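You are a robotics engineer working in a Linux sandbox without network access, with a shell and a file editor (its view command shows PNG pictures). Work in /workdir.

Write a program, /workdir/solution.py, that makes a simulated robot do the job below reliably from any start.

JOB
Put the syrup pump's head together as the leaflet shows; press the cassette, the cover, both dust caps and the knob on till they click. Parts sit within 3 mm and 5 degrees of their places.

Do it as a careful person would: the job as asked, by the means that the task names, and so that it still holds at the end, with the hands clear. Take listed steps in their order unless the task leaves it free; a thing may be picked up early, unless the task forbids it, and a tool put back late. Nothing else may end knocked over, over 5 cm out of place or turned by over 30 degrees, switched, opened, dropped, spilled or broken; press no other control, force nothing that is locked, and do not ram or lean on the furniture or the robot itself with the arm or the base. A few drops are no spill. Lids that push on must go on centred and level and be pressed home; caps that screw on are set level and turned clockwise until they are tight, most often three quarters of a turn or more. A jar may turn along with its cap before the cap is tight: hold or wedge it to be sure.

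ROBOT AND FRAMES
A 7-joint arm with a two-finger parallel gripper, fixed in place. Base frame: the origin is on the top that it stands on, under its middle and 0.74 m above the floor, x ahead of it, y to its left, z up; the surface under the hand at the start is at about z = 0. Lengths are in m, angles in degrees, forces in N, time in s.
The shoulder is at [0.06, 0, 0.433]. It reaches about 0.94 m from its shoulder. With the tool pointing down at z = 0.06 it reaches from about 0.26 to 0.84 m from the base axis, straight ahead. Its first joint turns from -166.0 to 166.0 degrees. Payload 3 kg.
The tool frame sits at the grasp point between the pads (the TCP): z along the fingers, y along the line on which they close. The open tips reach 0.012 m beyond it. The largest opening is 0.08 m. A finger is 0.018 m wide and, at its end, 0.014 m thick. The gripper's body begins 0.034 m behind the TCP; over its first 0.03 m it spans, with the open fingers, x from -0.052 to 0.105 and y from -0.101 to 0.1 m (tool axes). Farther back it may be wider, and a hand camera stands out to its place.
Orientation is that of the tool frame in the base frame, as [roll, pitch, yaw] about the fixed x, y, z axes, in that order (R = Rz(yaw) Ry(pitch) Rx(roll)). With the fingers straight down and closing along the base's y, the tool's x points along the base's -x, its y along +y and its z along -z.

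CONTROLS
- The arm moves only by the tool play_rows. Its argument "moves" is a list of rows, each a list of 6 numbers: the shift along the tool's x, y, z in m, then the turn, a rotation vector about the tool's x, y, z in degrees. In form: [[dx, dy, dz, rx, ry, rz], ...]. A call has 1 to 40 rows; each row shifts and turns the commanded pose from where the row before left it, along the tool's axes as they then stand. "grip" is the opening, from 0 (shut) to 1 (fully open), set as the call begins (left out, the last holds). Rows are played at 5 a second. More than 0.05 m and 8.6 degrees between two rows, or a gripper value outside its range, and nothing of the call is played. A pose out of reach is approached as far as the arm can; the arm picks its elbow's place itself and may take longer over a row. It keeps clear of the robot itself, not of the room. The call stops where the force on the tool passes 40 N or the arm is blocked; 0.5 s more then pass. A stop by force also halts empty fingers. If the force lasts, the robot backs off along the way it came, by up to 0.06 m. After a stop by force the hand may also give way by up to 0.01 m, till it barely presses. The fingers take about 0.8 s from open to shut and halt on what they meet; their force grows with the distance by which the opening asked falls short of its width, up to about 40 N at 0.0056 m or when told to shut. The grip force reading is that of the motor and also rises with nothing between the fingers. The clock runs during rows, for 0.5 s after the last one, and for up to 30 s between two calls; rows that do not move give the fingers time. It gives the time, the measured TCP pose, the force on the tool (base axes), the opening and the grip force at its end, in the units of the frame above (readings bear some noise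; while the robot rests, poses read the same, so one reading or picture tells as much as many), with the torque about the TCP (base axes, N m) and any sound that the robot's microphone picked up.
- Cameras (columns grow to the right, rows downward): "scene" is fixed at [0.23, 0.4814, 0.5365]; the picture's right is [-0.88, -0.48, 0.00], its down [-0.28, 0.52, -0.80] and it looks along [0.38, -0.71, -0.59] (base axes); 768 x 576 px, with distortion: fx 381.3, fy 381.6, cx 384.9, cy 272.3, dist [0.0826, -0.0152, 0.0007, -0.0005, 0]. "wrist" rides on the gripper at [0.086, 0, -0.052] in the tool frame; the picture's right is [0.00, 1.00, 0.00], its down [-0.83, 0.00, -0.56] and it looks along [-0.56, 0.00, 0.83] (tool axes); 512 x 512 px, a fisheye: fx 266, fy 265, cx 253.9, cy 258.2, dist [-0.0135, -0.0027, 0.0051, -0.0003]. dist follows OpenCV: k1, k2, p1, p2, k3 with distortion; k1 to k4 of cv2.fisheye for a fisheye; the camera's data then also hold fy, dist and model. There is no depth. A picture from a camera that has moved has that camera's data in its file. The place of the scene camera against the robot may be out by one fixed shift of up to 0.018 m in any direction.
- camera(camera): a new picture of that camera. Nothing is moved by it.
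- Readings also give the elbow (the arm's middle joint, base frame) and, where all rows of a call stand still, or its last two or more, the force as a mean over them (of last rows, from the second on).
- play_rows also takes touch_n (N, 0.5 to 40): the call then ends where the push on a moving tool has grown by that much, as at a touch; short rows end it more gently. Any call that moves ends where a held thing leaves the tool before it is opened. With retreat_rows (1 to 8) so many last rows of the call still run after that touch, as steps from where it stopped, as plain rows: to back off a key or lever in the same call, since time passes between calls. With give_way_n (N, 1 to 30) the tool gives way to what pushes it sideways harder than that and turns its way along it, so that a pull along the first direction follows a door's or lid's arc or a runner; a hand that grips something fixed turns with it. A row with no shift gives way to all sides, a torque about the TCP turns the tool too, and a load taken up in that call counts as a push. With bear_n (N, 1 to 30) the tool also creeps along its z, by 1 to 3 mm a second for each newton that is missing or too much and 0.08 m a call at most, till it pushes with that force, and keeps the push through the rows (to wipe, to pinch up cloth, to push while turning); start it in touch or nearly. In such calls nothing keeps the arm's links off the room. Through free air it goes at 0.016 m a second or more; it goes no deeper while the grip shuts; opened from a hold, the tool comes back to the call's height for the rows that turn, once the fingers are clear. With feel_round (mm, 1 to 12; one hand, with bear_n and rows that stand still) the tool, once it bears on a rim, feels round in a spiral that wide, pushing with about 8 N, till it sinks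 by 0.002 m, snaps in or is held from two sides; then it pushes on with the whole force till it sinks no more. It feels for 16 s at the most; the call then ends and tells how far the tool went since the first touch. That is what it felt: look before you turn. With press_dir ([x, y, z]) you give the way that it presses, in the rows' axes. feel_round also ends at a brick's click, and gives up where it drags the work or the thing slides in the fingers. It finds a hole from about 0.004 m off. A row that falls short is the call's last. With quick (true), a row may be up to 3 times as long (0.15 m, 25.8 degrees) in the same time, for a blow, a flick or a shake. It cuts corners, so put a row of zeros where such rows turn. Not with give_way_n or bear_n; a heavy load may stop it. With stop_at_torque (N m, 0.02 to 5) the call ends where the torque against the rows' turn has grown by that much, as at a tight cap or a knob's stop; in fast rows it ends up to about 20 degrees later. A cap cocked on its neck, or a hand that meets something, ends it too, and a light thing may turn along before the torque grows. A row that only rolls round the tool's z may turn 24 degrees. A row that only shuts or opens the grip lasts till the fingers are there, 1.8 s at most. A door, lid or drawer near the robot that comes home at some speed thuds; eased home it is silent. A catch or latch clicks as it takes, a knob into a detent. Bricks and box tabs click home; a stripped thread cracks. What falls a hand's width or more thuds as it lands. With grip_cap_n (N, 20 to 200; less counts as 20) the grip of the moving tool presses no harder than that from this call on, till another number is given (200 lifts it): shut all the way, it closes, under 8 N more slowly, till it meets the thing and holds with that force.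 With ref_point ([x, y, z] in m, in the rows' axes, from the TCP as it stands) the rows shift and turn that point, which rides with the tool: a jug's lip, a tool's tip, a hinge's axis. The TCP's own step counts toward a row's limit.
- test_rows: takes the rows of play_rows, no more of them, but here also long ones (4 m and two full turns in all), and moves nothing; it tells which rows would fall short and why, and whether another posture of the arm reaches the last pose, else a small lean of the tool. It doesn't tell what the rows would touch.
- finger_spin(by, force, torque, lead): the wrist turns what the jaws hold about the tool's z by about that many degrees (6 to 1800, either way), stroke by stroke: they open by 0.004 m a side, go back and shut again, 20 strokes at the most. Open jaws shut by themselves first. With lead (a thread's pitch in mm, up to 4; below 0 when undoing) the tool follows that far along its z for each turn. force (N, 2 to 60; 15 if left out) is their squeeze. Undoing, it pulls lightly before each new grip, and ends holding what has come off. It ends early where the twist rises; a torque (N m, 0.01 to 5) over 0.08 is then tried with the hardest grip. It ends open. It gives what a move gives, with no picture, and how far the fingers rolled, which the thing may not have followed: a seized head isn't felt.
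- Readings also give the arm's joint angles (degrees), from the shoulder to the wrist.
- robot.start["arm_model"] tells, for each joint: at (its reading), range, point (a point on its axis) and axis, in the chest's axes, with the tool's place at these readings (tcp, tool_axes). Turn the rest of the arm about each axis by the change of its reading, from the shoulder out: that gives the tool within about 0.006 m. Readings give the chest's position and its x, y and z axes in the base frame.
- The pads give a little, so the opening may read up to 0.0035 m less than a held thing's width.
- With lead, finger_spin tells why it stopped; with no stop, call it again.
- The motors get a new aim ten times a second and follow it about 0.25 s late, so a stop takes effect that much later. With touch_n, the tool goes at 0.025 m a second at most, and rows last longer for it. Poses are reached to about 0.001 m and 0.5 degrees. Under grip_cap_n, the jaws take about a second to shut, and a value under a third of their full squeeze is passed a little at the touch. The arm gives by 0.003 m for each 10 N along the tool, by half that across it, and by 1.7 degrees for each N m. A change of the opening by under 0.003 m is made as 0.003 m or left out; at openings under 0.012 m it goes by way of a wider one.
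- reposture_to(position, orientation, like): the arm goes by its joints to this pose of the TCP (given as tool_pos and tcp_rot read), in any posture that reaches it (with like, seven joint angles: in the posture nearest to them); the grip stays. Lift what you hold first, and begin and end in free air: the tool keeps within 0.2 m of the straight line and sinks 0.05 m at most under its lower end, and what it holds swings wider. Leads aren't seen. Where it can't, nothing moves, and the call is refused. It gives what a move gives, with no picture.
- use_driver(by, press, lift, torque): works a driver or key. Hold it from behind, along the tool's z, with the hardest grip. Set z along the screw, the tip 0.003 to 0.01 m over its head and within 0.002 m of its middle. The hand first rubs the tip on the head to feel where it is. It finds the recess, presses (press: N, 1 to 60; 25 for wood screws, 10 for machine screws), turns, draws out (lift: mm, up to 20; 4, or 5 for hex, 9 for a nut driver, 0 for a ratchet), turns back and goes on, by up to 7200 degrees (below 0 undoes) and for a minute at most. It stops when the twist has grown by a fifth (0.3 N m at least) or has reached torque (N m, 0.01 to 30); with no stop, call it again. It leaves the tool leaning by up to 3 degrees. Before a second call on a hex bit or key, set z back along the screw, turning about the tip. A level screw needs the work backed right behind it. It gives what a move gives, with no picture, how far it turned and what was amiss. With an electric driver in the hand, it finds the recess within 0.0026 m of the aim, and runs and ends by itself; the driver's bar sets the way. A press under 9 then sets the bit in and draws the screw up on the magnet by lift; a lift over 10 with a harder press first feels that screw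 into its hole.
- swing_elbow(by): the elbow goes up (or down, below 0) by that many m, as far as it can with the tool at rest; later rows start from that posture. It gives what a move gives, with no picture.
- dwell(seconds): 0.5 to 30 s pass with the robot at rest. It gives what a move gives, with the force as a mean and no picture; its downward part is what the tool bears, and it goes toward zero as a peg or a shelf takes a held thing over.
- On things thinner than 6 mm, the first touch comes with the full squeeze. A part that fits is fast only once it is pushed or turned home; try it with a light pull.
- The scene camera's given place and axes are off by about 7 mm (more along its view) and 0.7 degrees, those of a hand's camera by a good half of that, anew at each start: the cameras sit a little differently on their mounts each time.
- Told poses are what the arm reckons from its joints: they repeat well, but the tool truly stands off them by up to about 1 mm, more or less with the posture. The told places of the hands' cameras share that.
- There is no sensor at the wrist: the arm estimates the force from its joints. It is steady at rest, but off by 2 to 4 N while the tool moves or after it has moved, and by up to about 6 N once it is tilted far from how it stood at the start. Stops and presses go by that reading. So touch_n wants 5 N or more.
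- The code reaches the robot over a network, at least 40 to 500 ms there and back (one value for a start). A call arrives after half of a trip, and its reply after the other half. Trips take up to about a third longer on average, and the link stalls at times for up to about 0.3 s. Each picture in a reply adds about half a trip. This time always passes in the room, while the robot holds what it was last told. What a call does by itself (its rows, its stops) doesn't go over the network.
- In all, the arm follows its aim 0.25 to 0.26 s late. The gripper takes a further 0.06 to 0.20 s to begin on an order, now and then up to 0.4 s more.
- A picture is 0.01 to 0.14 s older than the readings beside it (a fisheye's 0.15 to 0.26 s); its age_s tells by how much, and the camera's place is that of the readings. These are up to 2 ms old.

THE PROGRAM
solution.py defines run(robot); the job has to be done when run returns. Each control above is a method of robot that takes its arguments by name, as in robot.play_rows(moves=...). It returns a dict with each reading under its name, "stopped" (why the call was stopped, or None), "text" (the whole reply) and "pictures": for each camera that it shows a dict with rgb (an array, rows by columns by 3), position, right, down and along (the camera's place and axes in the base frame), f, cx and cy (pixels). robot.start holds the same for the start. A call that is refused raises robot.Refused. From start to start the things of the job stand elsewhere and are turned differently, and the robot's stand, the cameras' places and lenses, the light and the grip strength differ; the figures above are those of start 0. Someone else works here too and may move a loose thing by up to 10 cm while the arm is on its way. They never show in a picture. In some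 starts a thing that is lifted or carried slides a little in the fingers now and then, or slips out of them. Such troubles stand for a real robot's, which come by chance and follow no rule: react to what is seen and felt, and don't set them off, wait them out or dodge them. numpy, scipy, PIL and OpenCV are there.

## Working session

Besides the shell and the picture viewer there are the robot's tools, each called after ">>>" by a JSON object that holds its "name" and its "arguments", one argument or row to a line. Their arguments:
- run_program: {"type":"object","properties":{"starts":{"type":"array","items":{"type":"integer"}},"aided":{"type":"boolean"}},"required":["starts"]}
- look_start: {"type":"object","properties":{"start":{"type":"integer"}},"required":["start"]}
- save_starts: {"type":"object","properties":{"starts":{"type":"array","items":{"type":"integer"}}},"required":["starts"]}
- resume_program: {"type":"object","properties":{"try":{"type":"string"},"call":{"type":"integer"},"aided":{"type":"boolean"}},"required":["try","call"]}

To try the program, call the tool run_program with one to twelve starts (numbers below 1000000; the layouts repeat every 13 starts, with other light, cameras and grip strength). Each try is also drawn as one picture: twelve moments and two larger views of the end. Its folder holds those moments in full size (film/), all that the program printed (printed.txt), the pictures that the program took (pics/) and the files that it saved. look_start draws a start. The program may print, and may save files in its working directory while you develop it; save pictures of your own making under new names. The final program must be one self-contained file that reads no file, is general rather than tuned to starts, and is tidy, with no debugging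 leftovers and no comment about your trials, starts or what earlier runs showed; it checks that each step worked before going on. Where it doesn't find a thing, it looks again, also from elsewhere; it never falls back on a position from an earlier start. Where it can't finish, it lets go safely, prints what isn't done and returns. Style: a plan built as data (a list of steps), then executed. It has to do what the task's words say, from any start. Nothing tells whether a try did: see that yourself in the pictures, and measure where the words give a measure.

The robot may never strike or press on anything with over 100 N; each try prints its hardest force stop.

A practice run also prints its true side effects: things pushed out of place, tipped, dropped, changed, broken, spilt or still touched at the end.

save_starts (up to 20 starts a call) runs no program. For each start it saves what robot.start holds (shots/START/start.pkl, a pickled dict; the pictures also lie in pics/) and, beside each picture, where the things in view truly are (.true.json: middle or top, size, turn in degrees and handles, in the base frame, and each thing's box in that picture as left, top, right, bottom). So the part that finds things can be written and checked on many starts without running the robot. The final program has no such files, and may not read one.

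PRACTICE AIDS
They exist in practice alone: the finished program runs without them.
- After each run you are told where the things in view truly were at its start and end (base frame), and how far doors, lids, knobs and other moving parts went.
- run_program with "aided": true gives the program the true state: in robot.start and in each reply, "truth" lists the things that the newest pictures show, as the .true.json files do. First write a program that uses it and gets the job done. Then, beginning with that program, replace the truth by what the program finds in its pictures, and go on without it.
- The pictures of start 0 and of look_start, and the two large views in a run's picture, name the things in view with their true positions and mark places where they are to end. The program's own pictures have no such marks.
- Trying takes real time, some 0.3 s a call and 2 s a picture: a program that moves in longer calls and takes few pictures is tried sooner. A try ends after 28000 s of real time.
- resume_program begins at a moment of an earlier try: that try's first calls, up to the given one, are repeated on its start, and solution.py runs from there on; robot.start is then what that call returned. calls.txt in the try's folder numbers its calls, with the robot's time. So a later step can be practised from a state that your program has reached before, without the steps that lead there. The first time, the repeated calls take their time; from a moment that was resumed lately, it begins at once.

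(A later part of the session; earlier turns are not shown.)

```bash
cd /workdir/dev; cat v_arm.py v_hand.py
```

```text
# ---------------------------------------------------------------- the arm

DOWN = frame(turn=(0, 180, 0))
STILL = [0.0] * 6
TIP = 12.1                      # how far the fingertips reach beyond the TCP
FOLDED, STRETCHED = 222, 700    # the wrist's least and greatest distance from the shoulder
COLUMN, PORCH = 95, 330         # the hand's least distance from the first axis, and one at which it turns freely
LEANS = (-25, 45)               # how far the tool can lean with its tips on the mat
LEAST_BEND = 45                 # the least angle between the tool and the line from the shoulder to the wrist


def pointing_down(pos, heading, lean=0.0):
    """The tool at a place, with its camera toward the compass angle `heading` and tipped up by `lean`."""
    return flat(*pos, heading - 180) @ DOWN @ frame(turn=(0, lean, 0))


def heading_of(pose):
    """The compass angle toward which the tool's camera stands."""
    return yaw_of(pose @ DOWN) + 180


@lru_cache(maxsize=64)
def hand_shape(opening):
    """Fingers, body and camera in the tool's frame."""
    shape = Shape()
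    for side in (-1, 1):
        shape.box(-9.2, 9.2, *sorted([side * opening / 2, side * (opening / 2 + 14)]), -7, TIP - 1)
        shape.box(-10.5, 10.5, *sorted([side * (opening / 2 + 2), side * (opening / 2 + 26)]), -40, -7)
    return shape.box(-35, 35, -105, 105, -200, -35).box(-54, -35, -23, 23, -200, -43)


CAMERA_BODY = Shape().box(35, 70, -10, 10, -200, -62).box(68, 98, -17, 17, -100, -36).box(98, 109, -17, 17, -100, -47)


class Chain:
    """The arm's joints, as the robot's own model gives them."""

    def __init__(self, start):
        model, chest = start["arm_model"], np.array(start["chest position"])
        self.at, self.axes = np.array(model["at"]), np.array(model["axis"])
        self.low, self.high = (np.array(model["range"]) + (1, -1)).T
        self.points = 1000 * (chest + model["point"])
        self.tool = frame(1000 * (chest + model["tcp"]))
        self.tool[:3, :3] = np.transpose(model["tool_axes"])

    def tool_at(self, joints):
        move = np.eye(4)
        for point, axis, change in zip(self.points, self.axes, joints - self.at):
            move = move @ frame(point, axis * change) @ frame(-point)
        return move @ self.tool

    def joints_for(self, pose, near):
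        """The joint angles for a pose that twist the elbow and the wrist much as `near` does; None if out of reach."""
        def miss(joints):
            tool = self.tool_at(joints)
            return np.r_[tool[:3, 3] - pose[:3, 3], turn_of(tool @ inv(pose)), 0.02 * (joints - near)[[2, 4]]]

        best = least_squares(miss, np.clip(near, self.low + 1, self.high - 1), bounds=(self.low, self.high),
                             method="dogbox", max_nfev=60)
        return best.x if norm(best.fun[:6]) < 0.5 else None


def twist_of(joints):
    """How far the elbow and the wrist are turned out of the arm's own plane."""
    return np.abs(joints[[2, 4]]).max()


def at_ease(pose, joints):
    """Whether the tool is upright and the joints so far from their ends that rows will keep the arm in its plane."""
    roomy = joints[3] < 163 and joints[5] > 5 and -185 < joints[6] < 95
    return roomy and tilt_of(pose @ DOWN) < 3 and twist_of(joints) < 25


class Arm:
    """Moves and pictures in the base frame. It keeps the commanded pose, `aim`, which the rows start from."""

    def __init__(self, robot):
        self.robot, self.chain = robot, Chain(robot.start)
        self.shoulder, self.roll_range = self.chain.points[0], (self.chain.low[6], self.chain.high[6])
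        self.mount_error, self.told_offset, self.clicked = np.eye(4), np.zeros(3), False
        self.note(robot.start)

    def note(self, reply, aim=None):
        self.pose = frame(1000 * np.array(reply["tool_pos"]))
        self.pose[:3, :3] = Rotation.from_euler("xyz", reply["tcp_rot"], degrees=True).as_matrix()
        self.opening, self.force = 1000 * reply["opening"], np.array(reply["force"], float)
        self.joints = np.array(reply["joint angles"], float)
        self.stopped = reply["stopped"] or ("the arm can't get there" if "out of reach" in reply["text"] else None)
        self.aim = self.pose if aim is None or self.stopped else aim
        self.listen(reply)

    def listen(self, reply):
        self.clicked |= bool(re.search("heard.*(snap|click)", reply["text"]))
        return reply

    def play(self, rows, **options):
        """Plays rows, in as many calls as it takes; says whether they ran to their end."""
        for first in range(0, len(rows), 40):
            batch, aim = rows[first:first + 40], self.aim
            for row in batch:
                aim = aim @ frame(1000 * np.array(row[:3]), row[3:])
            self.note(self.robot.play_rows(moves=batch, **options), aim)
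            if self.stopped:
                return False
        return True

    def rows_through(self, poses, pace, spin_pace):
        rows, at = [], self.aim
        for pose in poses:
            shift, spin = pose[:3, 3] - at[:3, 3], turn_of(inv(at) @ pose)
            count = int(np.ceil(max(norm(shift) / pace, norm(spin) / spin_pace, 0.01)))
            for _ in range(count):
                move = frame(at[:3, :3].T @ shift / count, spin / count)
                rows.append([float(v) for v in (*move[:3, 3] / 1000, *spin / count)])
                at = at @ move
        return rows

    def go(self, *poses, pace=25.0, rest=2, **options):
        """Goes straight from pose to pose, by `pace` mm a row at the most; a pose given twice is a pause."""
        return self.play(self.rows_through(poses, pace, 8) + [STILL] * rest, **options)

    def reaches(self, *poses):
        """Whether the robot finds that it can go through these poses."""
        return "would fall short" not in self.robot.test_rows(moves=self.rows_through(poses, 400, 60))

    def allowing(self, goal):
        """Where to aim for a goal nearby, given how far the arm now stands off its aim."""
        return shifted(goal, self.aim[:3, 3] - self.pose[:3, 3])

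    def settle(self, goal):
        """Comes down to the goal again and again, aiming off by the last error, till the joints stop close to it."""
        aim = self.allowing(goal)
        for _ in range(5):
            self.go(raised(aim, 6), aim, pace=6)
            error, twist = self.pose[:3, 3] - goal[:3, 3], turn_of(self.pose @ inv(goal))
            if self.stopped or norm(error) > 4:
                raise Setback(self.stopped or "something is in the way above the seat")
            if norm(error[:2]) < 0.3 and norm(twist) < 0.4:
                return
            aim = turned(shifted(aim, -0.7 * error), -0.6 * twist)

    def bear_down(self, unloaded, most, done):
        """Pushes straight down, harder and harder, till `done()` or that many newtons; then takes the load off."""
        for _ in range(25):
            load = self.force - unloaded
            if done() or load[2] > most:
                break
            sideways = np.clip(load[:2] / 10, -0.6, 0.6)
            if not self.go(shifted(self.aim, (*sideways, -1.5))):
                break
        self.go(shifted(self.aim, self.pose[:3, 3] - self.aim[:3, 3]))
        return done()

    def posture(self, pose):
        """The least twisted joint angles for a pose; None if there are no good ones."""
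        joints = self.chain.joints_for(pose, np.array([self.outward(pose), 25, 0, 140, 0, 15, self.roll(pose)]))
        good = joints is not None and max(twist_of(joints), abs(joints[0] - self.outward(pose))) < 72
        return joints if good else None

    def swing(self, pose, joints):
        """Goes to the pose by the joints; says whether the robot agreed to."""
        angles = Rotation.from_matrix(pose[:3, :3]).as_euler("xyz", degrees=True)
        try:
            self.note(self.robot.reposture_to(position=(pose[:3, 3] / 1000).tolist(), orientation=angles.tolist(),
                                              like=joints.tolist()))
        except self.robot.Refused:
            print('  refused', pz(pose @ DOWN), joints)  #D
            return False
        print('  swung', joints.round(), 'OTHER' * bool(np.abs(joints - self.joints).max() > 15))  #D
        return True

    def grip(self, width):
        if abs(width - self.opening) > 1:
            self.play([STILL] * 5, grip=float(np.clip(width / 80, 0, 1)))

    def view(self, camera="wrist"):
        view = View(self.listen(self.robot.camera(camera=camera))["pictures"][camera])
        if camera == "wrist":
            view.tool, view.occluders = self.pose, [(hand_shape(self.opening), self.pose)]
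            view.pose = shifted(view.told, -self.told_offset) @ self.mount_error
        return view

    def outward(self, pose):
        """The compass angle from the shoulder to the pose."""
        return np.degrees(np.arctan2(*(pose[:2, 3] - self.shoulder[:2])[::-1]))

    def strain(self, pose):
        """How far the pose is too near for the elbow and the wrist (below 0), or too far for the arm's length."""
        back, out = -pose[:3, 2], toward(self.outward(pose))
        out = out - back * (out @ back)
        wrist = pose[:3, 3] + 207 * back - 88 * out / norm(out) - self.shoulder
        bend = np.degrees(np.arccos(-back @ wrist / norm(wrist)))
        return min(0, norm(wrist) - FOLDED, bend - LEAST_BEND) + max(0, norm(wrist) - STRETCHED)

    def column_gap(self, pose):
        """How far the hand is from the robot's first axis."""
        points = np.vstack([hand_shape(0).hull, CAMERA_BODY.hull])
        points = apply(pose, points[points[:, 2] > -60]) - self.shoulder
        return np.linalg.norm(points[:, :2], axis=1).min()

    def side_lean(self, pose):
        """How far the tool leans out of the arm's plane."""
        return abs(np.degrees(np.arcsin(pose[:3, 2] @ toward(self.outward(pose) + 90))))

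    def eased(self, pose):
        """The pose, leaning as far as the arm needs to get there."""
        axis = toward(self.outward(pose) - 90 * np.sign(self.strain(pose)))
        for _ in range(45):
            if not self.strain(pose):
                break
            pose = turned(pose, axis)
        return pose

    def roll(self, pose):
        """The last joint's angle at this pose, with the arm in its plane."""
        middle = np.mean(self.roll_range)
        return middle + wrap(self.outward(pose) + 180 - heading_of(pose) - middle)

    def can_face(self, pose):
        return self.roll_range[0] + 8 < self.roll(pose) < self.roll_range[1] - 8


# ---------------------------------------------------------------- moving and looking among the things

def level_lean(held):
    """The tool's lean at which a part is upright, given its pose in the tool."""
    return np.degrees(np.arctan2(held[0, 2], -held[2, 2]))


def resting(held):
    """The tool's lean at which to set a part down, and the tilt at which it then comes to rest: upright if may be."""
    if abs(held[1, 2]) > 0.7:
        return 0.0, 90
    for tilt in (0, 90, -90, 180):
        lean = wrap(level_lean(held) + tilt)
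        if LEANS[0] - 23 < lean < LEANS[1] + 23:
            return np.clip(lean, *LEANS), abs(tilt)


class Hand:
    """The arm among the things on the bench, with the part that it holds and that part's pose in the tool."""

    def __init__(self, robot):
        self.arm, self.bench = Arm(robot), Bench()
        self.part = self.held = self.taken = self.hold = None

    def lost(self):
        return self.part is not None and self.arm.opening < 0.6 * self.hold.width

    def load(self, pose):
        return [(self.part.kind.shape, pose @ self.held)] if self.part else []

    def level(self):
        """The tool's lean at which the held part is level."""
        return level_lean(self.held) if self.part else 0.0

    def clear_at(self, pose, points, margin):
        """Whether the hand and its load keep that far off the points and the mat."""
        points = points[np.linalg.norm(points[:, :2] - pose[:2, 3], axis=1) < 240]
        solids = [(hand_shape(self.arm.opening), pose), (CAMERA_BODY, pose), *self.load(pose)]
        return not any(shape.lowest(at) < MAT_TOP + margin or shape.strikes(at, points, margin) for shape, at in solids)

    def above(self, pose, points):
        """The lowest pose over this one at which the hand and its load are well clear."""
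        while not self.clear_at(self.arm.eased(pose), points, 10):
            pose = raised(pose, 5)
        return pose

    def route(self, start, end, points):
        """Upright poses from over the start to over the end, above all that lies between and no higher than need be."""
        arm = self.arm
        turn = arm.roll(start) - arm.roll(end) + arm.outward(end) - arm.outward(start)
        path = [pointing_down(mix(start[:3, 3], end[:3, 3], t), heading_of(start) + t * turn)
                for t in np.linspace(0, 1, int(max(apart(start, end) / 22, abs(turn) / 7.5)) + 2)]
        heights = np.array([self.above(pose, points)[2, 3] for pose in path])
        rows_between = np.abs(np.arange(len(path))[:, None] - np.arange(len(path)))
        heights = (heights - 20 * np.maximum(rows_between - 1, 0)).max(1)
        return [arm.eased(raised(pose, height - pose[2, 3])) for pose, height in zip(path, heights)]

    def stations(self, pose, near, points):
        """Yields poses with their joint angles over this one, and over a place at which the hand turns freely."""
        arm = self.arm
        for out in {0, max(0, PORCH - apart(pose, frame(arm.shoulder)))}:
            lowest = self.above(shifted(pose, out * toward(arm.outward(pose))), points)
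            for station in (arm.eased(raised(lowest, lift)) for lift in (0, 40, 90, 170)):
                joints = arm.chain.joints_for(station, near)
                if joints is not None and arm.column_gap(station) > min(COLUMN + 30, arm.column_gap(pose) - 3):
                    yield station, joints

    def sweep(self, start, end, points):
        """The stations on the way by the joints from one to another, with more put in where the hand would sag or
        stray; none if it doesn't stay clear."""
        arm, chain = self.arm, self.arm.chain
        angles = mix(start[1], end[1], 0.5)
        sag = (mix(start[0], end[0], 0.5) - chain.tool_at(angles))[:3, 3]
        if (sag[2] > 20 or norm(sag) > 120) and norm(end[1] - start[1]) > 20:
            middle = raised(chain.tool_at(angles), sag[2])
            angles = chain.joints_for(middle, angles)
            first = angles is not None and self.sweep(start, (middle, angles), points)
            second = first and self.sweep((middle, angles), end, points)
            return first + second if second else []
        gap = min(COLUMN + 30, arm.column_gap(start[0]), arm.column_gap(end[0])) - 3
        count = np.abs((end[1] - start[1]) / (1.2, 1.2, 1.5, 1.5, 3, 3, 5)).max()
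        poses = (chain.tool_at(mix(start[1], end[1], t)) for t in np.linspace(0, 1, int(count) + 2)[1:])
        return [end] if all(arm.column_gap(at) > gap and self.clear_at(at, points, 5) for at in poses) else []

    def swings(self, goal, joints, points):
        """The shortest way by the joints to over the goal, as a list of stations; empty if there is none."""
        arm = self.arm
        ends = list(self.stations(goal, joints, points))
        nodes = [(arm.pose, arm.joints), *ends, *self.stations(arm.pose, arm.joints, points)]
        queue, ways = [(0, 0, 0, 0)], {0: []}
        while queue and ends:
            _, length, before, k = heappop(queue)
            leg = [] if k in ways else self.sweep(nodes[before], nodes[k], points)
            if leg and k == 1:
                return ways[before] + leg
            if leg or not length:
                ways[k] = ways[before] + leg
                for after, (_, angles) in enumerate(nodes):
                    longer = length + 5 + norm((angles - nodes[k][1])[:6])
                    heappush(queue, (longer + norm((angles - joints)[:6]), longer, k, after))
        return []

    def check_load(self):
        if self.lost():
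            raise Setback(f"the {self.part.kind.name} slipped out of the fingers")

    def check_move(self, goal):
        self.check_load()
        if self.arm.stopped or norm(self.arm.pose[:3, 3] - goal[:3, 3]) > 15:
            raise Setback(self.arm.stopped or "the arm didn't get there")

    def get_to(self, goal):
        """Goes to the goal, by rows where the arm is at ease and else by its joints; says whether there was a way."""
        arm, points = self.arm, self.bench.obstacles()
        joints = arm.posture(goal)
        if joints is None or arm.column_gap(goal) < COLUMN:
            print('  no posture', pz(goal @ DOWN))  #D
            return False
        path = self.route(arm.aim, goal, points) if at_ease(goal, joints) and at_ease(arm.aim, arm.joints) else []
        if path and arm.reaches(*path[::1 + len(path) // 25], path[-1], goal):
            arm.go(path[0], *path, path[-1], goal, pace=30)
        else:
            if not self.clear_at(arm.pose, points, 10):
                arm.go(arm.eased(self.above(arm.aim, points)), pace=10)
                self.check_load()
            way = self.swings(goal, joints, points)
            print('  way', len(way), 'to', pz(goal @ DOWN))  #D
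            if not way:
                return False
            for station, angles in way:
                if not arm.swing(station, angles):
                    return False
                self.check_move(station)
            if norm(way[-1][0] - goal) > 0.01:
                arm.go(goal, pace=10)
        self.check_move(goal)
        arm.aim = arm.pose
        return True

    def travel(self, *goals):
        """Goes to the first of the goals that the arm can get to."""
        if not any(map(self.get_to, goals)):
            raise Setback("the arm can't get there")

    def view(self):
        view = self.arm.view()
        view.occluders += self.load(view.tool)
        return view

    def look_over(self, point, height, heading, past=70):
        """A picture from above the point, with the camera toward that heading if the arm can do so with ease."""
        arm, points, options = self.arm, self.bench.obstacles(), []
        for swing, ahead, lift in product(SQUARE, (past, past - 50, past - 100), (0, 50)):
            place = point + (height + lift) * UP - ahead * toward(heading + swing)
            wish = pointing_down(place, heading + swing, self.level())
            pose = arm.eased(self.above(wish, points))
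            if arm.can_face(pose):
                cost = tilt_of(pose @ inv(wish)) + 15 * (swing > 0) + (pose[2, 3] - point[2] - height) / 10 - ahead / 3
                options.append((cost, pose))
        self.travel(*(pose for _, pose in sorted(options, key=lambda option: option[0])))
        return self.view()

    def overviews(self):
        """Yields pictures from high above: where the mat seems to be, and then all round."""
        arm = self.arm
        rough = self.bench.mat if self.bench.mat is not None else find_mat(arm.view("scene"), 0.6)
        guesses = [flat(*480 * toward(angle), angle) for angle in (0, -40, 40, -80, 80)]
        for guess, side in product(([rough] if rough is not None else []) + guesses, (-90, 90)):
            pose = arm.eased(pointing_down((*guess[:2, 3], 330), yaw_of(guess) + side))
            arm.go(arm.eased(raised(arm.aim, max(0, 330 - arm.aim[2, 3]))), rest=0)
            if arm.can_face(pose) and self.get_to(pose):
                yield self.view()

    def find_drive(self):
        """Finds the mat and the drive's case from afar, and from close by which way round it stands."""
        bench = self.bench
        for view in self.overviews():
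            mat = find_mat(view, 0.85)
            case = None if mat is None else find_case(view, mat)
            if case is None:
                continue
            close = self.look_over(case[:3, 3], 110, heading_of(self.arm.aim))
            drive, quality = read_drive(close, [case @ flat(yaw=yaw) @ frame(-DRIVE_MIDDLE) for yaw in (0, 180)])
            print('  drive', pz(drive), quality)  #D
            if quality > 0.45:
                bench.drive = flat(*drive[:2, 3], DRIVE_TOP, yaw_of(drive))
                bench.mat = mat @ flat(yaw=180 * (abs(wrap(yaw_of(mat) - yaw_of(drive))) > 90))
                return
        raise Setback("the drive is nowhere to be seen")

    def calibrate(self):
        """Works out how the camera really sits on the hand, from the drive's print as it shows from all sides."""
        arm, drive, views, pairs = self.arm, self.bench.drive, [], []
        poses = [drive @ flat(45, -15, 0, swing) @ pointing_down(place, 0)
                 for swing in SQUARE for place in ((-75, -55, 90), (-30, 55, 110))]
        for pose in sorted(filter(arm.can_face, poses), key=arm.roll):
            self.travel(arm.eased(pose))
            view = self.view()
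            seen, quality = read_drive(view, [drive])
            print('  cal', pz(seen), quality)  #D
            if quality > 0.5:
                views.append(view)
                pairs.append(match(view, DRIVE.shape, seen, (), 2))
        if len(views) < 3:
            raise Setback("the drive's print doesn't show clearly")
        terms = np.vstack([np.hstack([view.tool[:3, :3], np.eye(3)[:, :2]]) for view in views])
        reach = np.concatenate([view.told[:3, 3] - view.tool[:3, 3] for view in views])
        arm.told_offset = np.r_[np.linalg.lstsq(terms, reach, rcond=None)[0][3:], 0]

        def residuals(x):
            mount, place = frame(x[:3], x[3:6]), drive @ flat(x[6], x[7], 0, x[8])
            return np.concatenate([misfit(view, shifted(view.told, -arm.told_offset) @ mount, place, paired)
                                   for view, paired in zip(views, pairs)])

        x, clear = np.zeros(9), np.concatenate([paired[3] for paired in pairs])
        for scale in (30, 5, 1.5, 0.8):
            x = solve(residuals, clear, x, np.array([8, 8, 8, 1, 1, 1, 30, 30, 10.0]), scale)
        print('  cal', x, arm.told_offset, np.median(np.abs(residuals(x))))  #D
        if np.median(np.abs(residuals(x))) > 0.6:
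            raise Setback("the pictures of the drive don't agree")
        arm.mount_error, self.bench.drive = frame(x[:3], x[3:6]), drive @ flat(x[6], x[7], 0, x[8])
```

```bash
cd /workdir/dev; cat v_job.py
```

```text
# ---------------------------------------------------------------- carrying out the plan

LOOKOUTS = ((-200, 0), (200, 0), (0, -70), (-110, 80), (130, 80), (-290, -60), (110, -80), (-110, -80))
TRIES = 8
MOST_PUSH = 30      # N


def room_round(pose, opening, points):
    """How much room the hand has at this pose, in rough steps up to 6 mm; 0 if it has none."""
    points = points[np.linalg.norm(points[:, :2] - pose[:2, 3], axis=1) < 240]
    solids = (hand_shape(opening), CAMERA_BODY)
    return next((room for room in (6, 3, 1) if not any(shape.strikes(pose, points, room) for shape in solids)), 0)


class Job(Hand):
    """Takes the plan's steps one by one."""

    def wanted(self):
        return [step.kind for step in PLAN if step not in self.bench.built]

    def survey(self, kinds, astray=False):
        """Looks from one place after another till a part of each kind is known."""
        mat = self.bench.mat
        for k, spot in enumerate(LOOKOUTS):
            if all(len(self.bench.known(kind)) >= kinds.count(kind) for kind in kinds) or k > 2 and not astray:
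                return
            point = apply(mat, (*spot, 0))
            self.bench.update(self.look_over(point, 150, yaw_of(mat) - 90), self.wanted(), point, 210, astray)
            print('  loose', [(p.kind.name, *np.round(p.pose[:3, 3]).astype(int).tolist(), round(p.quality, 2)) for p in self.bench.loose])  #D

    def prepare(self):
        self.find_drive()
        self.calibrate()
        self.survey(self.wanted())

    # ------------------------------------------------------------ taking a part

    def placing(self, step, held, opening):
        """The best turn for the part on its seat, as its pose in the base's frame, or None if the hand has no room."""
        arm, bench = self.arm, self.bench
        points, base, options = bench.obstacles(), bench.pose_of(step.base), []
        for yaw in (0,) if step.kind.period else range(0, 360, 15):
            seat = flat(*step.seat, yaw)
            goal = base @ seat @ inv(held)
            if arm.can_face(goal) and tilt_of(goal @ DOWN) < 33:
                swing = abs(wrap(heading_of(goal) - yaw_of(base) - step.facing))
                options.append((swing + 7 * arm.side_lean(goal) + 7 * abs(arm.strain(goal)), seat, goal))
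        options.sort(key=lambda option: option[0])
        return next((seat for _, seat, goal in options if room_round(raised(goal, 3), opening + 4, points)), None)

    def hover(self, pose):
        return self.arm.eased(pose @ frame((0, 0, -24)))

    def off_the_floor(self, pose):
        return raised(pose, max(0, self.bench.support(pose[:3, 3]) + 1.8 - hand_shape(0).lowest(pose)))

    def holds(self, part, step):
        """Yields the ways to take an upright part, each as its cost, the hold and the tool's pose."""
        for hold in () if part.tumbled else part.kind.holds:
            for heading, lean in product(hold.headings, range(-30, 46, 5)):
                pose = part.pose @ pointing_down(hold.point, heading, lean)
                swing = abs(wrap(heading_of(pose) - yaw_of(self.bench.drive) - step.facing))
                yield hold.cost + abs(lean) / 4 + swing / 200, hold, pose

    @staticmethod
    def waist_holds(part):
        """The same for a small part, whichever way up: with the tips at its waist, best so that it can be righted."""
        kind = part.kind
        for swing, lean in product(range(0, 360, 15), (0, 20, 32, *LEANS)):
            skew = abs(wrap(swing, 90)) * part.lying
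            width = kind.height if part.lying and abs(wrap(swing, 180)) > 45 else kind.holds[0].width
            pose = pointing_down(part.middle[:3, 3], part.course + swing, lean) @ frame((3 - TIP) * UP)
            cost = resting(inv(pose) @ part.gripped(pose))[1] / 2 + abs(lean) / 10 + skew / 2
            if kind.toppled and skew < 45:
                yield 30 + cost, Hold((0, 0, 0), width, spare=10 + skew / 5), pose

    def grasps(self, part, step):
        """Yields the holds that the hand has room for, each with the tool's pose in the part's frame, the best first.

        Last come those with which the part can't go onto its seat, but can be moved to a better place.
        """
        arm, bench, queue, roundabout = self.arm, self.bench, [], []
        for cost, hold, pose in (*self.holds(part, step), *self.waist_holds(part)):
            if arm.can_face(pose):
                cost += arm.side_lean(pose) / 5 + abs(arm.strain(raised(pose, 8))) / 2
                heappush(queue, (cost, len(queue), False, hold, inv(part.pose) @ pose))
        points, own = bench.obstacles(but=part), apply(part.pose, part.kind.shape.hull)
        while queue:
            cost, rank, measured, hold, grasp = heappop(queue)
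            pose, opening = self.off_the_floor(part.pose @ grasp), hold.width + hold.spare
            if not measured:
                room = min(room_round(at, opening, points) for at in (pose, self.hover(pose)))
                clear = CAMERA_BODY.lowest(pose) > MAT_TOP + 4 and arm.column_gap(pose) > COLUMN
                if room and clear and room_round(pose, opening, own):
                    heappush(queue, (cost + 6 - room, rank, True, hold, grasp))
            elif part.tumbled or self.placing(step, inv(grasp), hold.width) is not None:
                yield hold, grasp
            else:
                roundabout.append((hold, grasp))
        yield from roundabout

    def approach(self, part, step):
        """Brings the open fingers over the part for the best grasp that the arm can make, with a little to spare."""
        arm = self.arm
        for hold, grasp in islice(self.grasps(part, step), 20):
            pose = part.pose @ grasp
            inward = shifted(pose, -3 * toward(arm.outward(pose)))
            arm.grip(hold.width + hold.spare)
            print('  grasp', pz(grasp @ DOWN))  #D
            if arm.posture(pose) is not None and self.get_to(self.hover(pose)):
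                if arm.reaches(pose, inward, self.hover(inward)):
                    return hold, grasp
        raise Setback(f"the hand has no room round the {part.kind.name}")

    def look_at_part(self, step):
        """The part for this step, as a fresh picture from above shows it."""
        kind, bench = step.kind, self.bench
        self.survey([kind])
        if not bench.known(kind):
            bench.fallen.add(kind)
            self.survey([kind], astray=True)
        if not bench.known(kind):
            raise Setback(f"no {kind.name} is to be seen")
        known = max(bench.known(kind), key=lambda part: part.quality - part.tumbled)
        heading = next((heading_of(known.pose @ grasp) for _, grasp in self.grasps(known, step)), 0)
        point = np.r_[known.middle[:2, 3], bench.support(known.middle[:3, 3])]
        view = self.look_over(point, 45 + kind.radius, heading, 0 if known.lying else 70)
        bench.update(view, self.wanted(), point, 70, astray=point[2] != MAT_TOP)
        bench.loose = [other for other in bench.loose if other is not known]
        part = min(bench.known(kind), key=lambda other: apart(other.middle, known.middle), default=None)
        if part is None or apart(part.middle, known.middle) > 25:
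            raise bench.forget(known)
        if kind in bench.fallen:
            part.pose = right_way_up(view, part)
        return part, view

    def pick(self, step):
        arm, bench, kind = self.arm, self.bench, step.kind
        part, top = self.look_at_part(step)
        hold, grasp = self.approach(part, step)
        close = self.view()
        others = bench.assembly() + [(other.kind.shape, other.pose) for other in bench.loose if other is not part]
        doubt = (2, 2, 1.5, 0, 0, 3 * bool(kind.period or part.lying))
        pose = fit([top, close], part.shape, part.pose, doubt, others)
        alone = fit([close], part.shape, pose, (1, 1, 0, 0, 0, 0), others)
        print('  part', pz(part.pose), '->', pz(pose), (alone - pose)[:2, 3], [round(agreement(v, part.shape, p, others), 2) for v, p in ((top, pose), (close, pose), (close, alone))])  #D
        if agreement(close, part.shape, alone, others) < 0.4 or apart(alone, pose) > 1.5:
            raise bench.forget(part)
        part.pose = pose
        goal = self.off_the_floor(pose @ grasp)
        if not arm.go(self.hover(goal), goal, pace=3, touch_n=8):
            raise Setback(f"the fingers met something beside the {kind.name}")
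        held, arm.clicked = inv(arm.pose) @ part.gripped(arm.pose), False
        arm.grip(0)
        bench.loose.remove(part)
        if not hold.width - 4.5 < arm.opening < hold.width + 2:
            raise Setback(f"the fingers missed the {kind.name}")
        held[1, 3] = (inv(pose @ grasp) @ part.gripped(goal))[1, 3]
        self.part, self.hold, self.held, self.taken = part, hold, held, held
        arm.go(raised(arm.aim, 4), raised(arm.aim, 4) @ frame((0, 0, -6)), pace=4)
        self.check_load()

    def take(self, step):
        """Takes the part so that it can go onto its seat, if need be after moving or righting it; gives the seat."""
        for _ in range(TRIES):
            self.pick(step)
            seat = None if self.part.tumbled else self.placing(step, self.held, self.arm.opening)
            if seat is not None:
                return seat
            self.set_down()
        raise Setback("the hand has no room at the seat")

    def check_hold(self, view):
        """Brings the held part's pose in the tool up to date: it may have slid or turned in the fingers."""
        kind, guess = self.part.kind, view.tool @ self.taken
        pads = pointing_down(apply(view.tool, (0, 0, 6)), heading_of(view.tool))
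        doubt = np.array((0.5, 1, 1.5, 1, 1, 2) if kind.period else (0, 1, 1.5, 0, 0, 0))
        view.occluders, options = view.occluders[:1], []
        for drop, turn in product(range(0, 11, 2), (0, -5, 5, -10, 10)):
            start = pads @ frame(turn=(0, turn, 0)) @ inv(pads) @ raised(guess, -drop)
            pose = fit([view], kind.shape, start, doubt + (0, 0, 0, 0, 2 * bool(turn), 0), pivot=pads)
            shown = agreement(view, kind.shape, pose)
            if shown > 0.7 or not options:
                options.append((shown - 0.12 * bool(drop) - 0.2 * bool(turn) - 0.005 * abs(turn), pose))
        pose = max(options, key=lambda option: option[0])[1]
        print('  held', (inv(pads) @ pose @ inv(guess) @ pads)[:3, 3], turn_of(inv(pads) @ pose @ inv(guess) @ pads), round(options[0][0], 2), round(agreement(view, kind.shape, pose), 2), 'kept' if pose is options[0][1] else 'SLID')  #D
        self.held = inv(view.tool) @ pose

    # ------------------------------------------------------------ putting it on

    def sight_seat(self, step, seat):
        """Finds the base anew, from above and from over the seat, and stays there."""
        arm, bench, base = self.arm, self.bench, step.base
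        (shape, others), pose = bench.model_of(base), bench.pose_of(base)
        top = self.look_over(apply(pose, base.landmark), 60, heading_of(pose @ seat @ inv(self.held)))
        pose = home_in(top, shape, pose, 3, 8 if base is ROTOR else 1, 1, others)
        print('  base', pz(bench.pose_of(base)), '->', pz(pose), round(agreement(top, shape, pose, others), 2))  #D
        if agreement(top, shape, pose, others) < 0.45:
            self.find_drive()
            raise Setback(f"the {base.name} is not where it was")
        self.travel(raised(pose @ seat @ inv(self.held), step.depth + 14))
        near = self.view()
        pose = fit([top, near], shape, pose, (2, 2, 1, 0, 0, 2), others)
        print('  base', pz(pose), [round(agreement(v, shape, pose, others), 2) for v in (top, near)])  #D
        bench.set_pose(base, pose)
        return near

    def place(self, step, seat):
        arm, bench = self.arm, self.bench
        self.check_hold(self.sight_seat(step, seat))
        goal = bench.pose_of(step.base) @ seat @ inv(self.held)
        arm.settle(raised(goal, step.depth + 2.5))
        unloaded = arm.force
        arm.view()  #D

        def gap():
            self.check_load()
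            print('  gap', round(arm.pose[2, 3] - goal[2, 3], 2))  #D
            return arm.pose[2, 3] - goal[2, 3]

        arm.go(raised(arm.aim, -step.depth - 5), pace=1.5, touch_n=8)
        if gap() > step.depth - 2.5:
            arm.view()  #D
            arm.play([STILL] * 10, bear_n=10, feel_round=3)
            arm.aim = arm.pose
        arm.bear_down(unloaded, 12, lambda: gap() < (3.2 if step.press else 2.2))
        if gap() > min(6, step.depth - 1.5):
            raise Setback(f"the {step.kind.name} doesn't slide on")
        arm.view()  #D
        if step.kind is STAR:
            self.square_rotor()
        self.release()
        bench.built[step] = seat

    def square_rotor(self):
        """The rotor has play on its shaft; turns it back to the middle by the held star plate."""
        arm, bench = self.arm, self.bench
        rotor = bench.pose_of(ROTOR)
        twist = wrap(yaw_of(bench.drive) - yaw_of(rotor), 90)
        if abs(twist) > 1.5:
            move = turned(rotor, (twist + 0.8 * np.sign(twist)) * UP) @ inv(rotor)
            arm.go(raised(arm.aim, 1), raised(move @ arm.aim, 1))
            bench.set_pose(ROTOR, turned(rotor, twist * UP))

    def release(self):
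        self.arm.grip(self.arm.opening + 5.5)
        self.part = None
        self.arm.go(raised(self.arm.aim, 35), pace=8)

    def press(self, step):
        """Pushes on the part with the fingertips till it clicks."""
        arm, bench, spot = self.arm, self.bench, step.press
        pose, points = bench.pose_of(step.kind), bench.obstacles()
        poses = [pose @ raised(pointing_down(spot.point, heading), TIP) for heading in spot.headings]
        poses = sorted(filter(arm.can_face, poses), key=lambda at: abs(arm.roll(at) - arm.joints[6]))
        touch = next((at for at in poses if room_round(raised(at, 2), spot.width, points)), None)
        if touch is None:
            raise Setback(f"the hand has no room to press the {step.kind.name}")
        arm.grip(spot.width)
        self.travel(raised(touch, 14))
        unloaded = arm.force
        arm.go(arm.allowing(raised(touch, -2)), pace=1.5, touch_n=8)
        clicked = arm.bear_down(unloaded, MOST_PUSH, lambda: arm.clicked)
        print('  pressed', clicked, arm.pose[2, 3] - touch[2, 3])  #D
        arm.go(raised(arm.aim, 30), pace=8)
        if not clicked:
            raise Setback(f"the {step.kind.name} doesn't click")

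    def confirm(self, step):
        """Checks on pictures, if need be from several sides, that the part sits on its seat."""
        bench, kind = self.bench, step.kind
        seat, heading = bench.pose_of(step.base) @ bench.built[step], heading_of(self.arm.aim)
        others, views = bench.assembly()[:-1], [self.view()]
        for swing in (0, 90, -90):
            views.append(self.look_over(apply(seat, kind.landmark), 65, heading + swing))
            pose, shown = self.find_over(views, kind, seat, (0,), others)
            if shown < 0.6:
                pose, shown = self.find_over(views, kind, seat, np.arange(0, step.depth + 4, 4), others)
            pose = bench.right_way_round(views, kind, pose, others)
            error = inv(seat) @ pose
            print('  seated', pz(error), [round(agreement(view, kind.shape, pose, others), 2) for view in views])  #D
            if shown > 0.5 and norm(error[:3, 3]) < 3.5 and abs(yaw_of(error)) < 5:
                return
        del bench.built[step]
        if shown > 0.5:
            bench.loose.append(Part(kind, pose, SURE))
        else:
            bench.fallen.add(kind)
            self.hunt(seat)
        raise Setback(f"the {kind.name} is not on its seat")

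    @staticmethod
    def find_over(views, kind, seat, heights, others):
        """The part's pose near one of these heights over its seat, and how well it shows there."""
        poses = [fit(views, kind.shape, raised(seat, height), (0.5, 0.5, 3, 0, 0, 2 * bool(kind.period)), others)
                 for height in heights]
        return max(((pose, max(agreement(view, kind.shape, pose, others) for view in views)) for pose in poses),
                   key=lambda hit: hit[1])

    # ------------------------------------------------------------ when something goes wrong

    def hunt(self, where):
        """Looks round a place for a part that has fallen there."""
        point = np.r_[where[:2, 3], self.bench.support(where[:3, 3])]
        view = self.look_over(point, 130, heading_of(self.arm.aim))
        self.bench.update(view, self.wanted(), point, 150, astray=True)
        print('  loose', [(p.kind.name, *np.round(p.pose[:3, 3]).astype(int).tolist(), round(p.quality, 2)) for p in self.bench.loose])  #D

    def landed(self, tool):
        """The held part as it comes to rest if it is let go at this pose of the tool."""
        kind, pose = self.part.kind, tool @ self.held
        axis = np.cross(UP, pose[:3, 2])
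        pose = turned(pose, (resting(self.held)[1] - tilt_of(pose)) * axis / max(norm(axis), 1e-9))
        return Part(kind, raised(pose, self.bench.support(pose[:3, 3]) - kind.shape.lowest(pose)), SURE)

    def lower(self, depth):
        """Lets the held part down till it rests, and lets go of it."""
        self.arm.go(raised(self.arm.aim, -depth), pace=2, touch_n=7)
        self.check_load()
        self.bench.loose.append(self.landed(self.arm.pose))
        self.release()

    def can_right(self, part):
        """Whether the part is upright, or can be taken so that it may be set down upright."""
        best = (part.pose @ grasp for _, grasp in islice(self.grasps(part, None), 1))
        return not part.tumbled or any(resting(inv(pose) @ part.gripped(pose))[1] == 0 for pose in best)

    def set_down(self):
        """Puts the held part on the mat, as near to upright as the hand can, where it is easy to take again."""
        arm, bench, kind, points = self.arm, self.bench, self.part.kind, self.bench.obstacles()
        lean, tilt = resting(self.held)

        def awkwardness(pose):
            part = pose @ self.held
            if tilt:
                return -part[:3, 2] @ toward(arm.outward(pose))
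            return abs(wrap(yaw_of(part) - yaw_of(bench.drive))) if kind.period else arm.side_lean(pose)

        for spot in bench.free_spots(kind.radius)[:120:3]:
            poses = filter(arm.can_face, (pointing_down(spot, heading, lean) for heading in range(0, 360, 15)))
            for pose in sorted(poses, key=awkwardness)[:7]:
                part = pose @ self.held
                goal = shifted(pose, (*(spot[:2] - part[:2, 3]), MAT_TOP - kind.shape.lowest(part)))
                if not arm.strain(goal) and room_round(goal, arm.opening + 6, points) > 1:
                    if self.can_right(self.landed(goal)) and self.get_to(raised(goal, 15)):
                        return self.lower(15.5)
        raise Setback(f"there is no room to set the {kind.name} down")

    def recover(self, step):
        """Gets the hand empty and clear, and finds out where a part that slipped has ended."""
        arm, bench = self.arm, self.bench
        if self.part and not self.lost():
            arm.go(raised(arm.pose, 30), pace=5)
            if not self.lost():
                return self.set_down()
        fallen, self.part = self.part and [arm.pose @ self.held], None
        if fallen:
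            bench.fallen.add(step.kind)
        arm.grip(arm.opening + 7)
        arm.go(arm.eased(raised(arm.pose, 30)), pace=8)
        if fallen and apart(fallen[0], bench.seat(step)) < 10:
            bench.built[step] = frame(step.seat)
        elif fallen:
            self.hunt(fallen[0])

    # ------------------------------------------------------------ the steps in their order

    def mount(self, step):
        if step not in self.bench.built:
            self.place(step, self.take(step))
        if step.press and not self.arm.clicked:
            self.confirm(step)
            self.press(step)
        self.confirm(step)

    def attempt(self, title, action, step=None):
        """Tries an action till it works, tidying up after each setback."""
        for tried in range(TRIES):
            tag(title)  #D
            try:
                if tried:
                    self.recover(step)
                return action()
            except (Setback, self.arm.robot.Refused) as setback:
                print(f"{title}: {setback}")
        raise Setback(f"gave up after {TRIES} tries")

    def let_go(self):
        """Leaves the hand empty and above the things."""
        if self.part and not self.lost():
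            try:
                self.set_down()
            except Setback:
                self.lower(self.arm.pose[2, 3])
        self.arm.grip(self.arm.opening + 7)
        self.arm.go(self.arm.eased(raised(self.arm.pose, 60)), pace=8)


def run(robot):
    job, left = Job(robot), list(PLAN)
    try:
        job.attempt("finding the parts", job.prepare)
        for step in PLAN:
            job.attempt(step.title, partial(job.mount, step), step)
            left.remove(step)
    except Setback as setback:
        print(f"Stopped: {setback}. Not done: " + "; ".join(step.title for step in left))
    with suppress(Setback, robot.Refused):
        job.let_go()
```

```bash
cd /workdir/dev; cat build.py debug.py lib.py ed.py show.sh brief.sh x_drop.py
```

```text
"""build.py [final] [extra.py]: writes /workdir/solution.py"""
import sys
src=''.join(open(f'/workdir/dev/{n}.py').read() for n in open('/workdir/dev/order.txt').read().split())
if 'final' in sys.argv:
    src=''.join(l for l in src.splitlines(True) if not l.rstrip().endswith('#D'))
else:
    src+=open('/workdir/dev/debug.py').read()
    for a in sys.argv[1:]: src+='\n\n'+open('/workdir/dev/'+a).read()
compile(src,'solution','exec')
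open('/workdir/solution.py','w').write(src); print(len(src.splitlines()),'lines')


import pickle, time
import builtins
_log = open('log.txt', 'w')
def print(*a, **k):
    builtins.print(*a, **k, file=_log); _log.flush()
    if a and isinstance(a[0], str) and not a[0].startswith((' ', '==')): builtins.print(str(a[0])[:150])
_n = [0]; _tag = ['prep']
def tag(t): _tag[0] = ''.join(t.split()[:2]); print('==', t)
np.set_printoptions(precision=2, suppress=True, linewidth=190)
def pz(P): return f"({P[0,3]:.2f} {P[1,3]:.2f} {P[2,3]:.2f} yaw {yaw_of(P):.2f} tilt {tilt_of(P):.2f})"
_view = Arm.view
def _dview(self, camera='wrist'):
    r = self.robot.camera(camera=camera)
    class R:
        def camera(s, camera): return r
    rob = self.robot; self.robot = R()
    try: v = _view(self, camera)
    finally: self.robot = rob
    job = _job[0]
    state = dict(drive=job.bench.drive, mat=job.bench.mat, built={PLAN.index(s): p for s, p in job.bench.built.items()},
                 loose=[(p.kind.name, p.pose, p.quality) for p in job.bench.loose], held=job.held, part=job.part and job.part.kind.name)
    pickle.dump(dict(pic=r['pictures'][camera], reply={k: x for k, x in self.reply.items() if k not in ('pictures', 'truth', 'arm_model')},
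                     truth=r.get('truth'), corr=self.mount_error, off=self.told_offset, state=state), open(f'v{_n[0]:03d}_{_tag[0]}.pkl', 'wb'))
    near = [t for t in r.get('truth') or [] if job.part and norm(np.array(t['centre']) * 1000 - self.pose[:3, 3]) < 60 and 'drive' not in t['name']]
    print(f'   view {_n[0]}', *[f"[{t['name']} in tool {apply(inv(self.pose), np.array(t['centre']) * 1000).round(1)} tilt {t.get('tilt')}]" for t in near if job.part.kind.name in t['name'] or job.part.kind.name.split()[0] in t['name']][:1])
    _n[0] += 1
    return v
Arm.view = _dview
_note = Arm.note
def _dnote(self, reply, aim=None):
    self.reply = reply
    _note(self, reply, aim)
    known = ('clock', 'tool_pos', 'tcp_rot', 'force', 'ft_torque', 'opening', 'gripper_force', 'joint angles', 'elbow', 'joints allow', 'chest ', 'truth', 'mean force', 'stops so far')
    extra = [l for l in reply['text'].splitlines() if not l.startswith(known)]
    e = (self.pose[:3, 3] - aim[:3, 3]) if aim is not None else np.zeros(3)
    r = turn_of(self.pose @ inv(aim)) if aim is not None else np.zeros(3)
    print(f"   . t{reply['clock']} p{self.pose[:3,3]} e{e.round(1)} r{r.round(1)} F{self.force} o{self.opening:.1f} J{np.round(self.joints).astype(int).tolist()}", *extra)
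Arm.note = _dnote
_job = [None]
_init = Hand.__init__
def _dinit(self, robot): _job[0] = self; _init(self, robot)
Hand.__init__ = _dinit
"""offline: the program's code in one namespace plus loaders"""
import pickle,glob,os,sys
_src=''.join(open(f'/workdir/dev/{n}.py').read() for n in open('/workdir/dev/order.txt').read().split())
VERBOSE=True
exec(compile(_src,'solution','exec'))
np.set_printoptions(precision=2,suppress=True,linewidth=170)
def pz(P): return f"({P[0,3]:.2f} {P[1,3]:.2f} {P[2,3]:.2f} yaw {yaw_of(P):.2f} tilt {tilt_of(P):.2f})"
def load1(f,corr=None,off=None):
    d=pickle.load(open(f,'rb')); v=View(d['pic']); v.name=f.split('/')[-1]; r=d['reply']
    v.truth=d['truth']; v.reply=r; v.opening=r['opening']*1000
    if v.fisheye:
        v.tool=frame(np.array(r['tool_pos'])*1000); v.tool[:3,:3]=Rotation.from_euler('xyz',r['tcp_rot'],degrees=True).as_matrix()
        v.occluders=[(hand_shape(v.opening),v.tool)]
        v.pose=shifted(v.told,-(d['off'] if off is None else off))@(d['corr'] if corr is None else corr)
    return v
class Run:
    def __init__(s,path): s.f={int(f.split('/')[-1][1:4]):f for f in glob.glob(path+'/v*.pkl')}; s.c={}
    def __getitem__(s,i):
        if i not in s.c: s.c[i]=load1(s.f[i])
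        return s.c[i]
    def __len__(s): return len(s.f)
def overlay(v,items,size=400,name='',draw=True,pad=1.15,others=()):
    allp=[visible_edges(v,shape,pose,others)[1] for shape,pose in items]
    px=np.vstack(allp)
    if len(px)==0: return np.zeros((size,size,3),np.uint8)
    c=(px.min(0)+px.max(0))/2; w=(px.max(0)-px.min(0)).max()*pad+8; s=size/w
    M=np.array([[s,0,size/2-s*c[0]],[0,s,size/2-s*c[1]]])
    im=cv2.warpAffine(v.rgb,M,(size,size),flags=cv2.INTER_CUBIC); im=(255*(im/255.)**0.8).astype(np.uint8)
    if draw:
        for p in px@M[:,:2].T+M[:,2]: cv2.circle(im,(int(round(p[0]*8)),int(round(p[1]*8))),7,(255,0,255),-1,cv2.LINE_AA,3)
    cv2.putText(im,name or v.name[:-4],(3,14),0,0.5,(255,255,0),1)
    return im
def mont(ims,fn='/workdir/m1.png',c=4):
    ims=list(ims)
    while len(ims)%c: ims.append(ims[0]*0)
    cv2.imwrite(fn,np.vstack([np.hstack(ims[k:k+c]) for k in range(0,len(ims),c)])[...,::-1])
KINDS={k.name:k for k in (ROTOR,ROLLER,STAR,CASSETTE,COVER,RED_CAP,YELLOW_CAP,KNOB)}
class FakeArm(Arm):
    def __init__(s): s.chain=Chain(pickle.load(open('/workdir/shots/0/start.pkl','rb'))); s.shoulder=np.array([60,0,433.]); s.roll_range=[-208,118]; s.opening=30
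def job_at(R,i):
    st=pickle.load(open(R.f[i],'rb'))['state']; j=Job.__new__(Job); j.arm=FakeArm(); b=j.bench=Bench()
    b.drive,b.mat=st['drive'],st['mat']; b.built={PLAN[k]:p for k,p in st['built'].items()}
    b.loose=[Part(KINDS[n],p,q) for n,p,q in st['loose']]
    j.part=st['part'] and Part(KINDS[st['part']],None); j.held=st['held']; j.arm.aim=j.arm.pose=R[i].tool; j.arm.opening=R[i].opening; j.arm.joints=np.array(R[i].reply['joint angles'])
    return j
def crop(v,p,size=200,half=17):
    c=v.project(np.array([p],float))[0]; w=2*half*v.focal[0]/norm(np.array(p)-v.eye); s=size/w
    M=np.array([[s,0,size/2-s*c[0]],[0,s,size/2-s*c[1]]])
    im=cv2.warpAffine(v.rgb,M,(size,size),flags=cv2.INTER_CUBIC); im=(255*(im/255.)**0.75).astype(np.uint8)
    cv2.putText(im,v.name[:4],(3,14),0,0.5,(255,255,0),1); return im
def true_of(v,word,tilted=False):
    return next((t for t in v.truth if word in t['name'] and (t['tilt'] or not tilted)),None)
def sub(fn,a,b):
    s=open(fn).read(); assert s.count(a)==1,(fn,a,s.count(a))
    open(fn,'w').write(s.replace(a,b))
def between(fn,a,b,new):
    s=open(fn).read(); assert s.count(a)==1,(fn,a,s.count(a)); i=s.index(a); j=len(s) if b is None else s.index(b,i+len(a))
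    open(fn,'w').write(s[:i]+new+s[j:])
#!/bin/bash
# show.sh run : condensed log
f=/workdir/runs/$1/log.txt; [ -f $f ] || f=/workdir/runs/$1/printed.txt
grep -v '^   \. \|^   view\|^  loose\|^  cal (\|^  case' $f | cut -c1-${2:-170}
#!/bin/bash
# brief.sh run : steps, grasps, setbacks only
grep -v '^  cal\|^  case\|swung.*\] $\|^   \. \|^  way [1-9]\|^   view\|^  loose\|^  base\|^  gap\|^  part\|kept$\|^  seated\|pressed True\|^  drive' /workdir/runs/$1/log.txt | sed 's/\.00//g; s/  grasp (.* yaw/ g/; s/ onto.*//' | cut -c1-${2:-110} | awk '/^==/{printf "\n%s:", $0; next} {printf " %s;", $0}'; echo
_sight = Job.sight_seat
_dropped = set(); _rng = [None]
def _dsight(self, step, seat):
    """practice only: lets the part fall on its way"""
    arm = self.arm
    if _rng[0] is None: _rng[0] = np.random.default_rng(int(abs(arm.robot.start['joint angles'][0]) * 1000 + abs(self.bench.drive[0, 3]) * 100))
    rng = _rng[0]
    if step not in _dropped:
        _dropped.add(step)
        if rng.random() < (0.3 if step.kind is ROLLER else 0.8):
            pts = self.bench.obstacles(); to = (self.bench.seat(step) - arm.aim)[:3, 3] * (1, 1, 0)
            f = rng.uniform(0.0, 0.6); d = to / norm(to) * 50
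            a = self.above(shifted(arm.aim, f * to), pts); b = self.above(shifted(a, d), pts)
            a = arm.eased(raised(a, b[2, 3] - a[2, 3] + rng.uniform(0, 20)))
            if self.get_to(a):
                print(f'DROP {step.kind.name} f {f:.2f} at', (arm.pose @ self.held)[:3, 3].round())
                arm.play(arm.rows_through([shifted(arm.aim, d)], 25, 8), grip=(arm.opening + 8) / 80)
                arm.grip(0)
                self.check_load()
    return _sight(self, step, seat)
Job.sight_seat = _dsight
```

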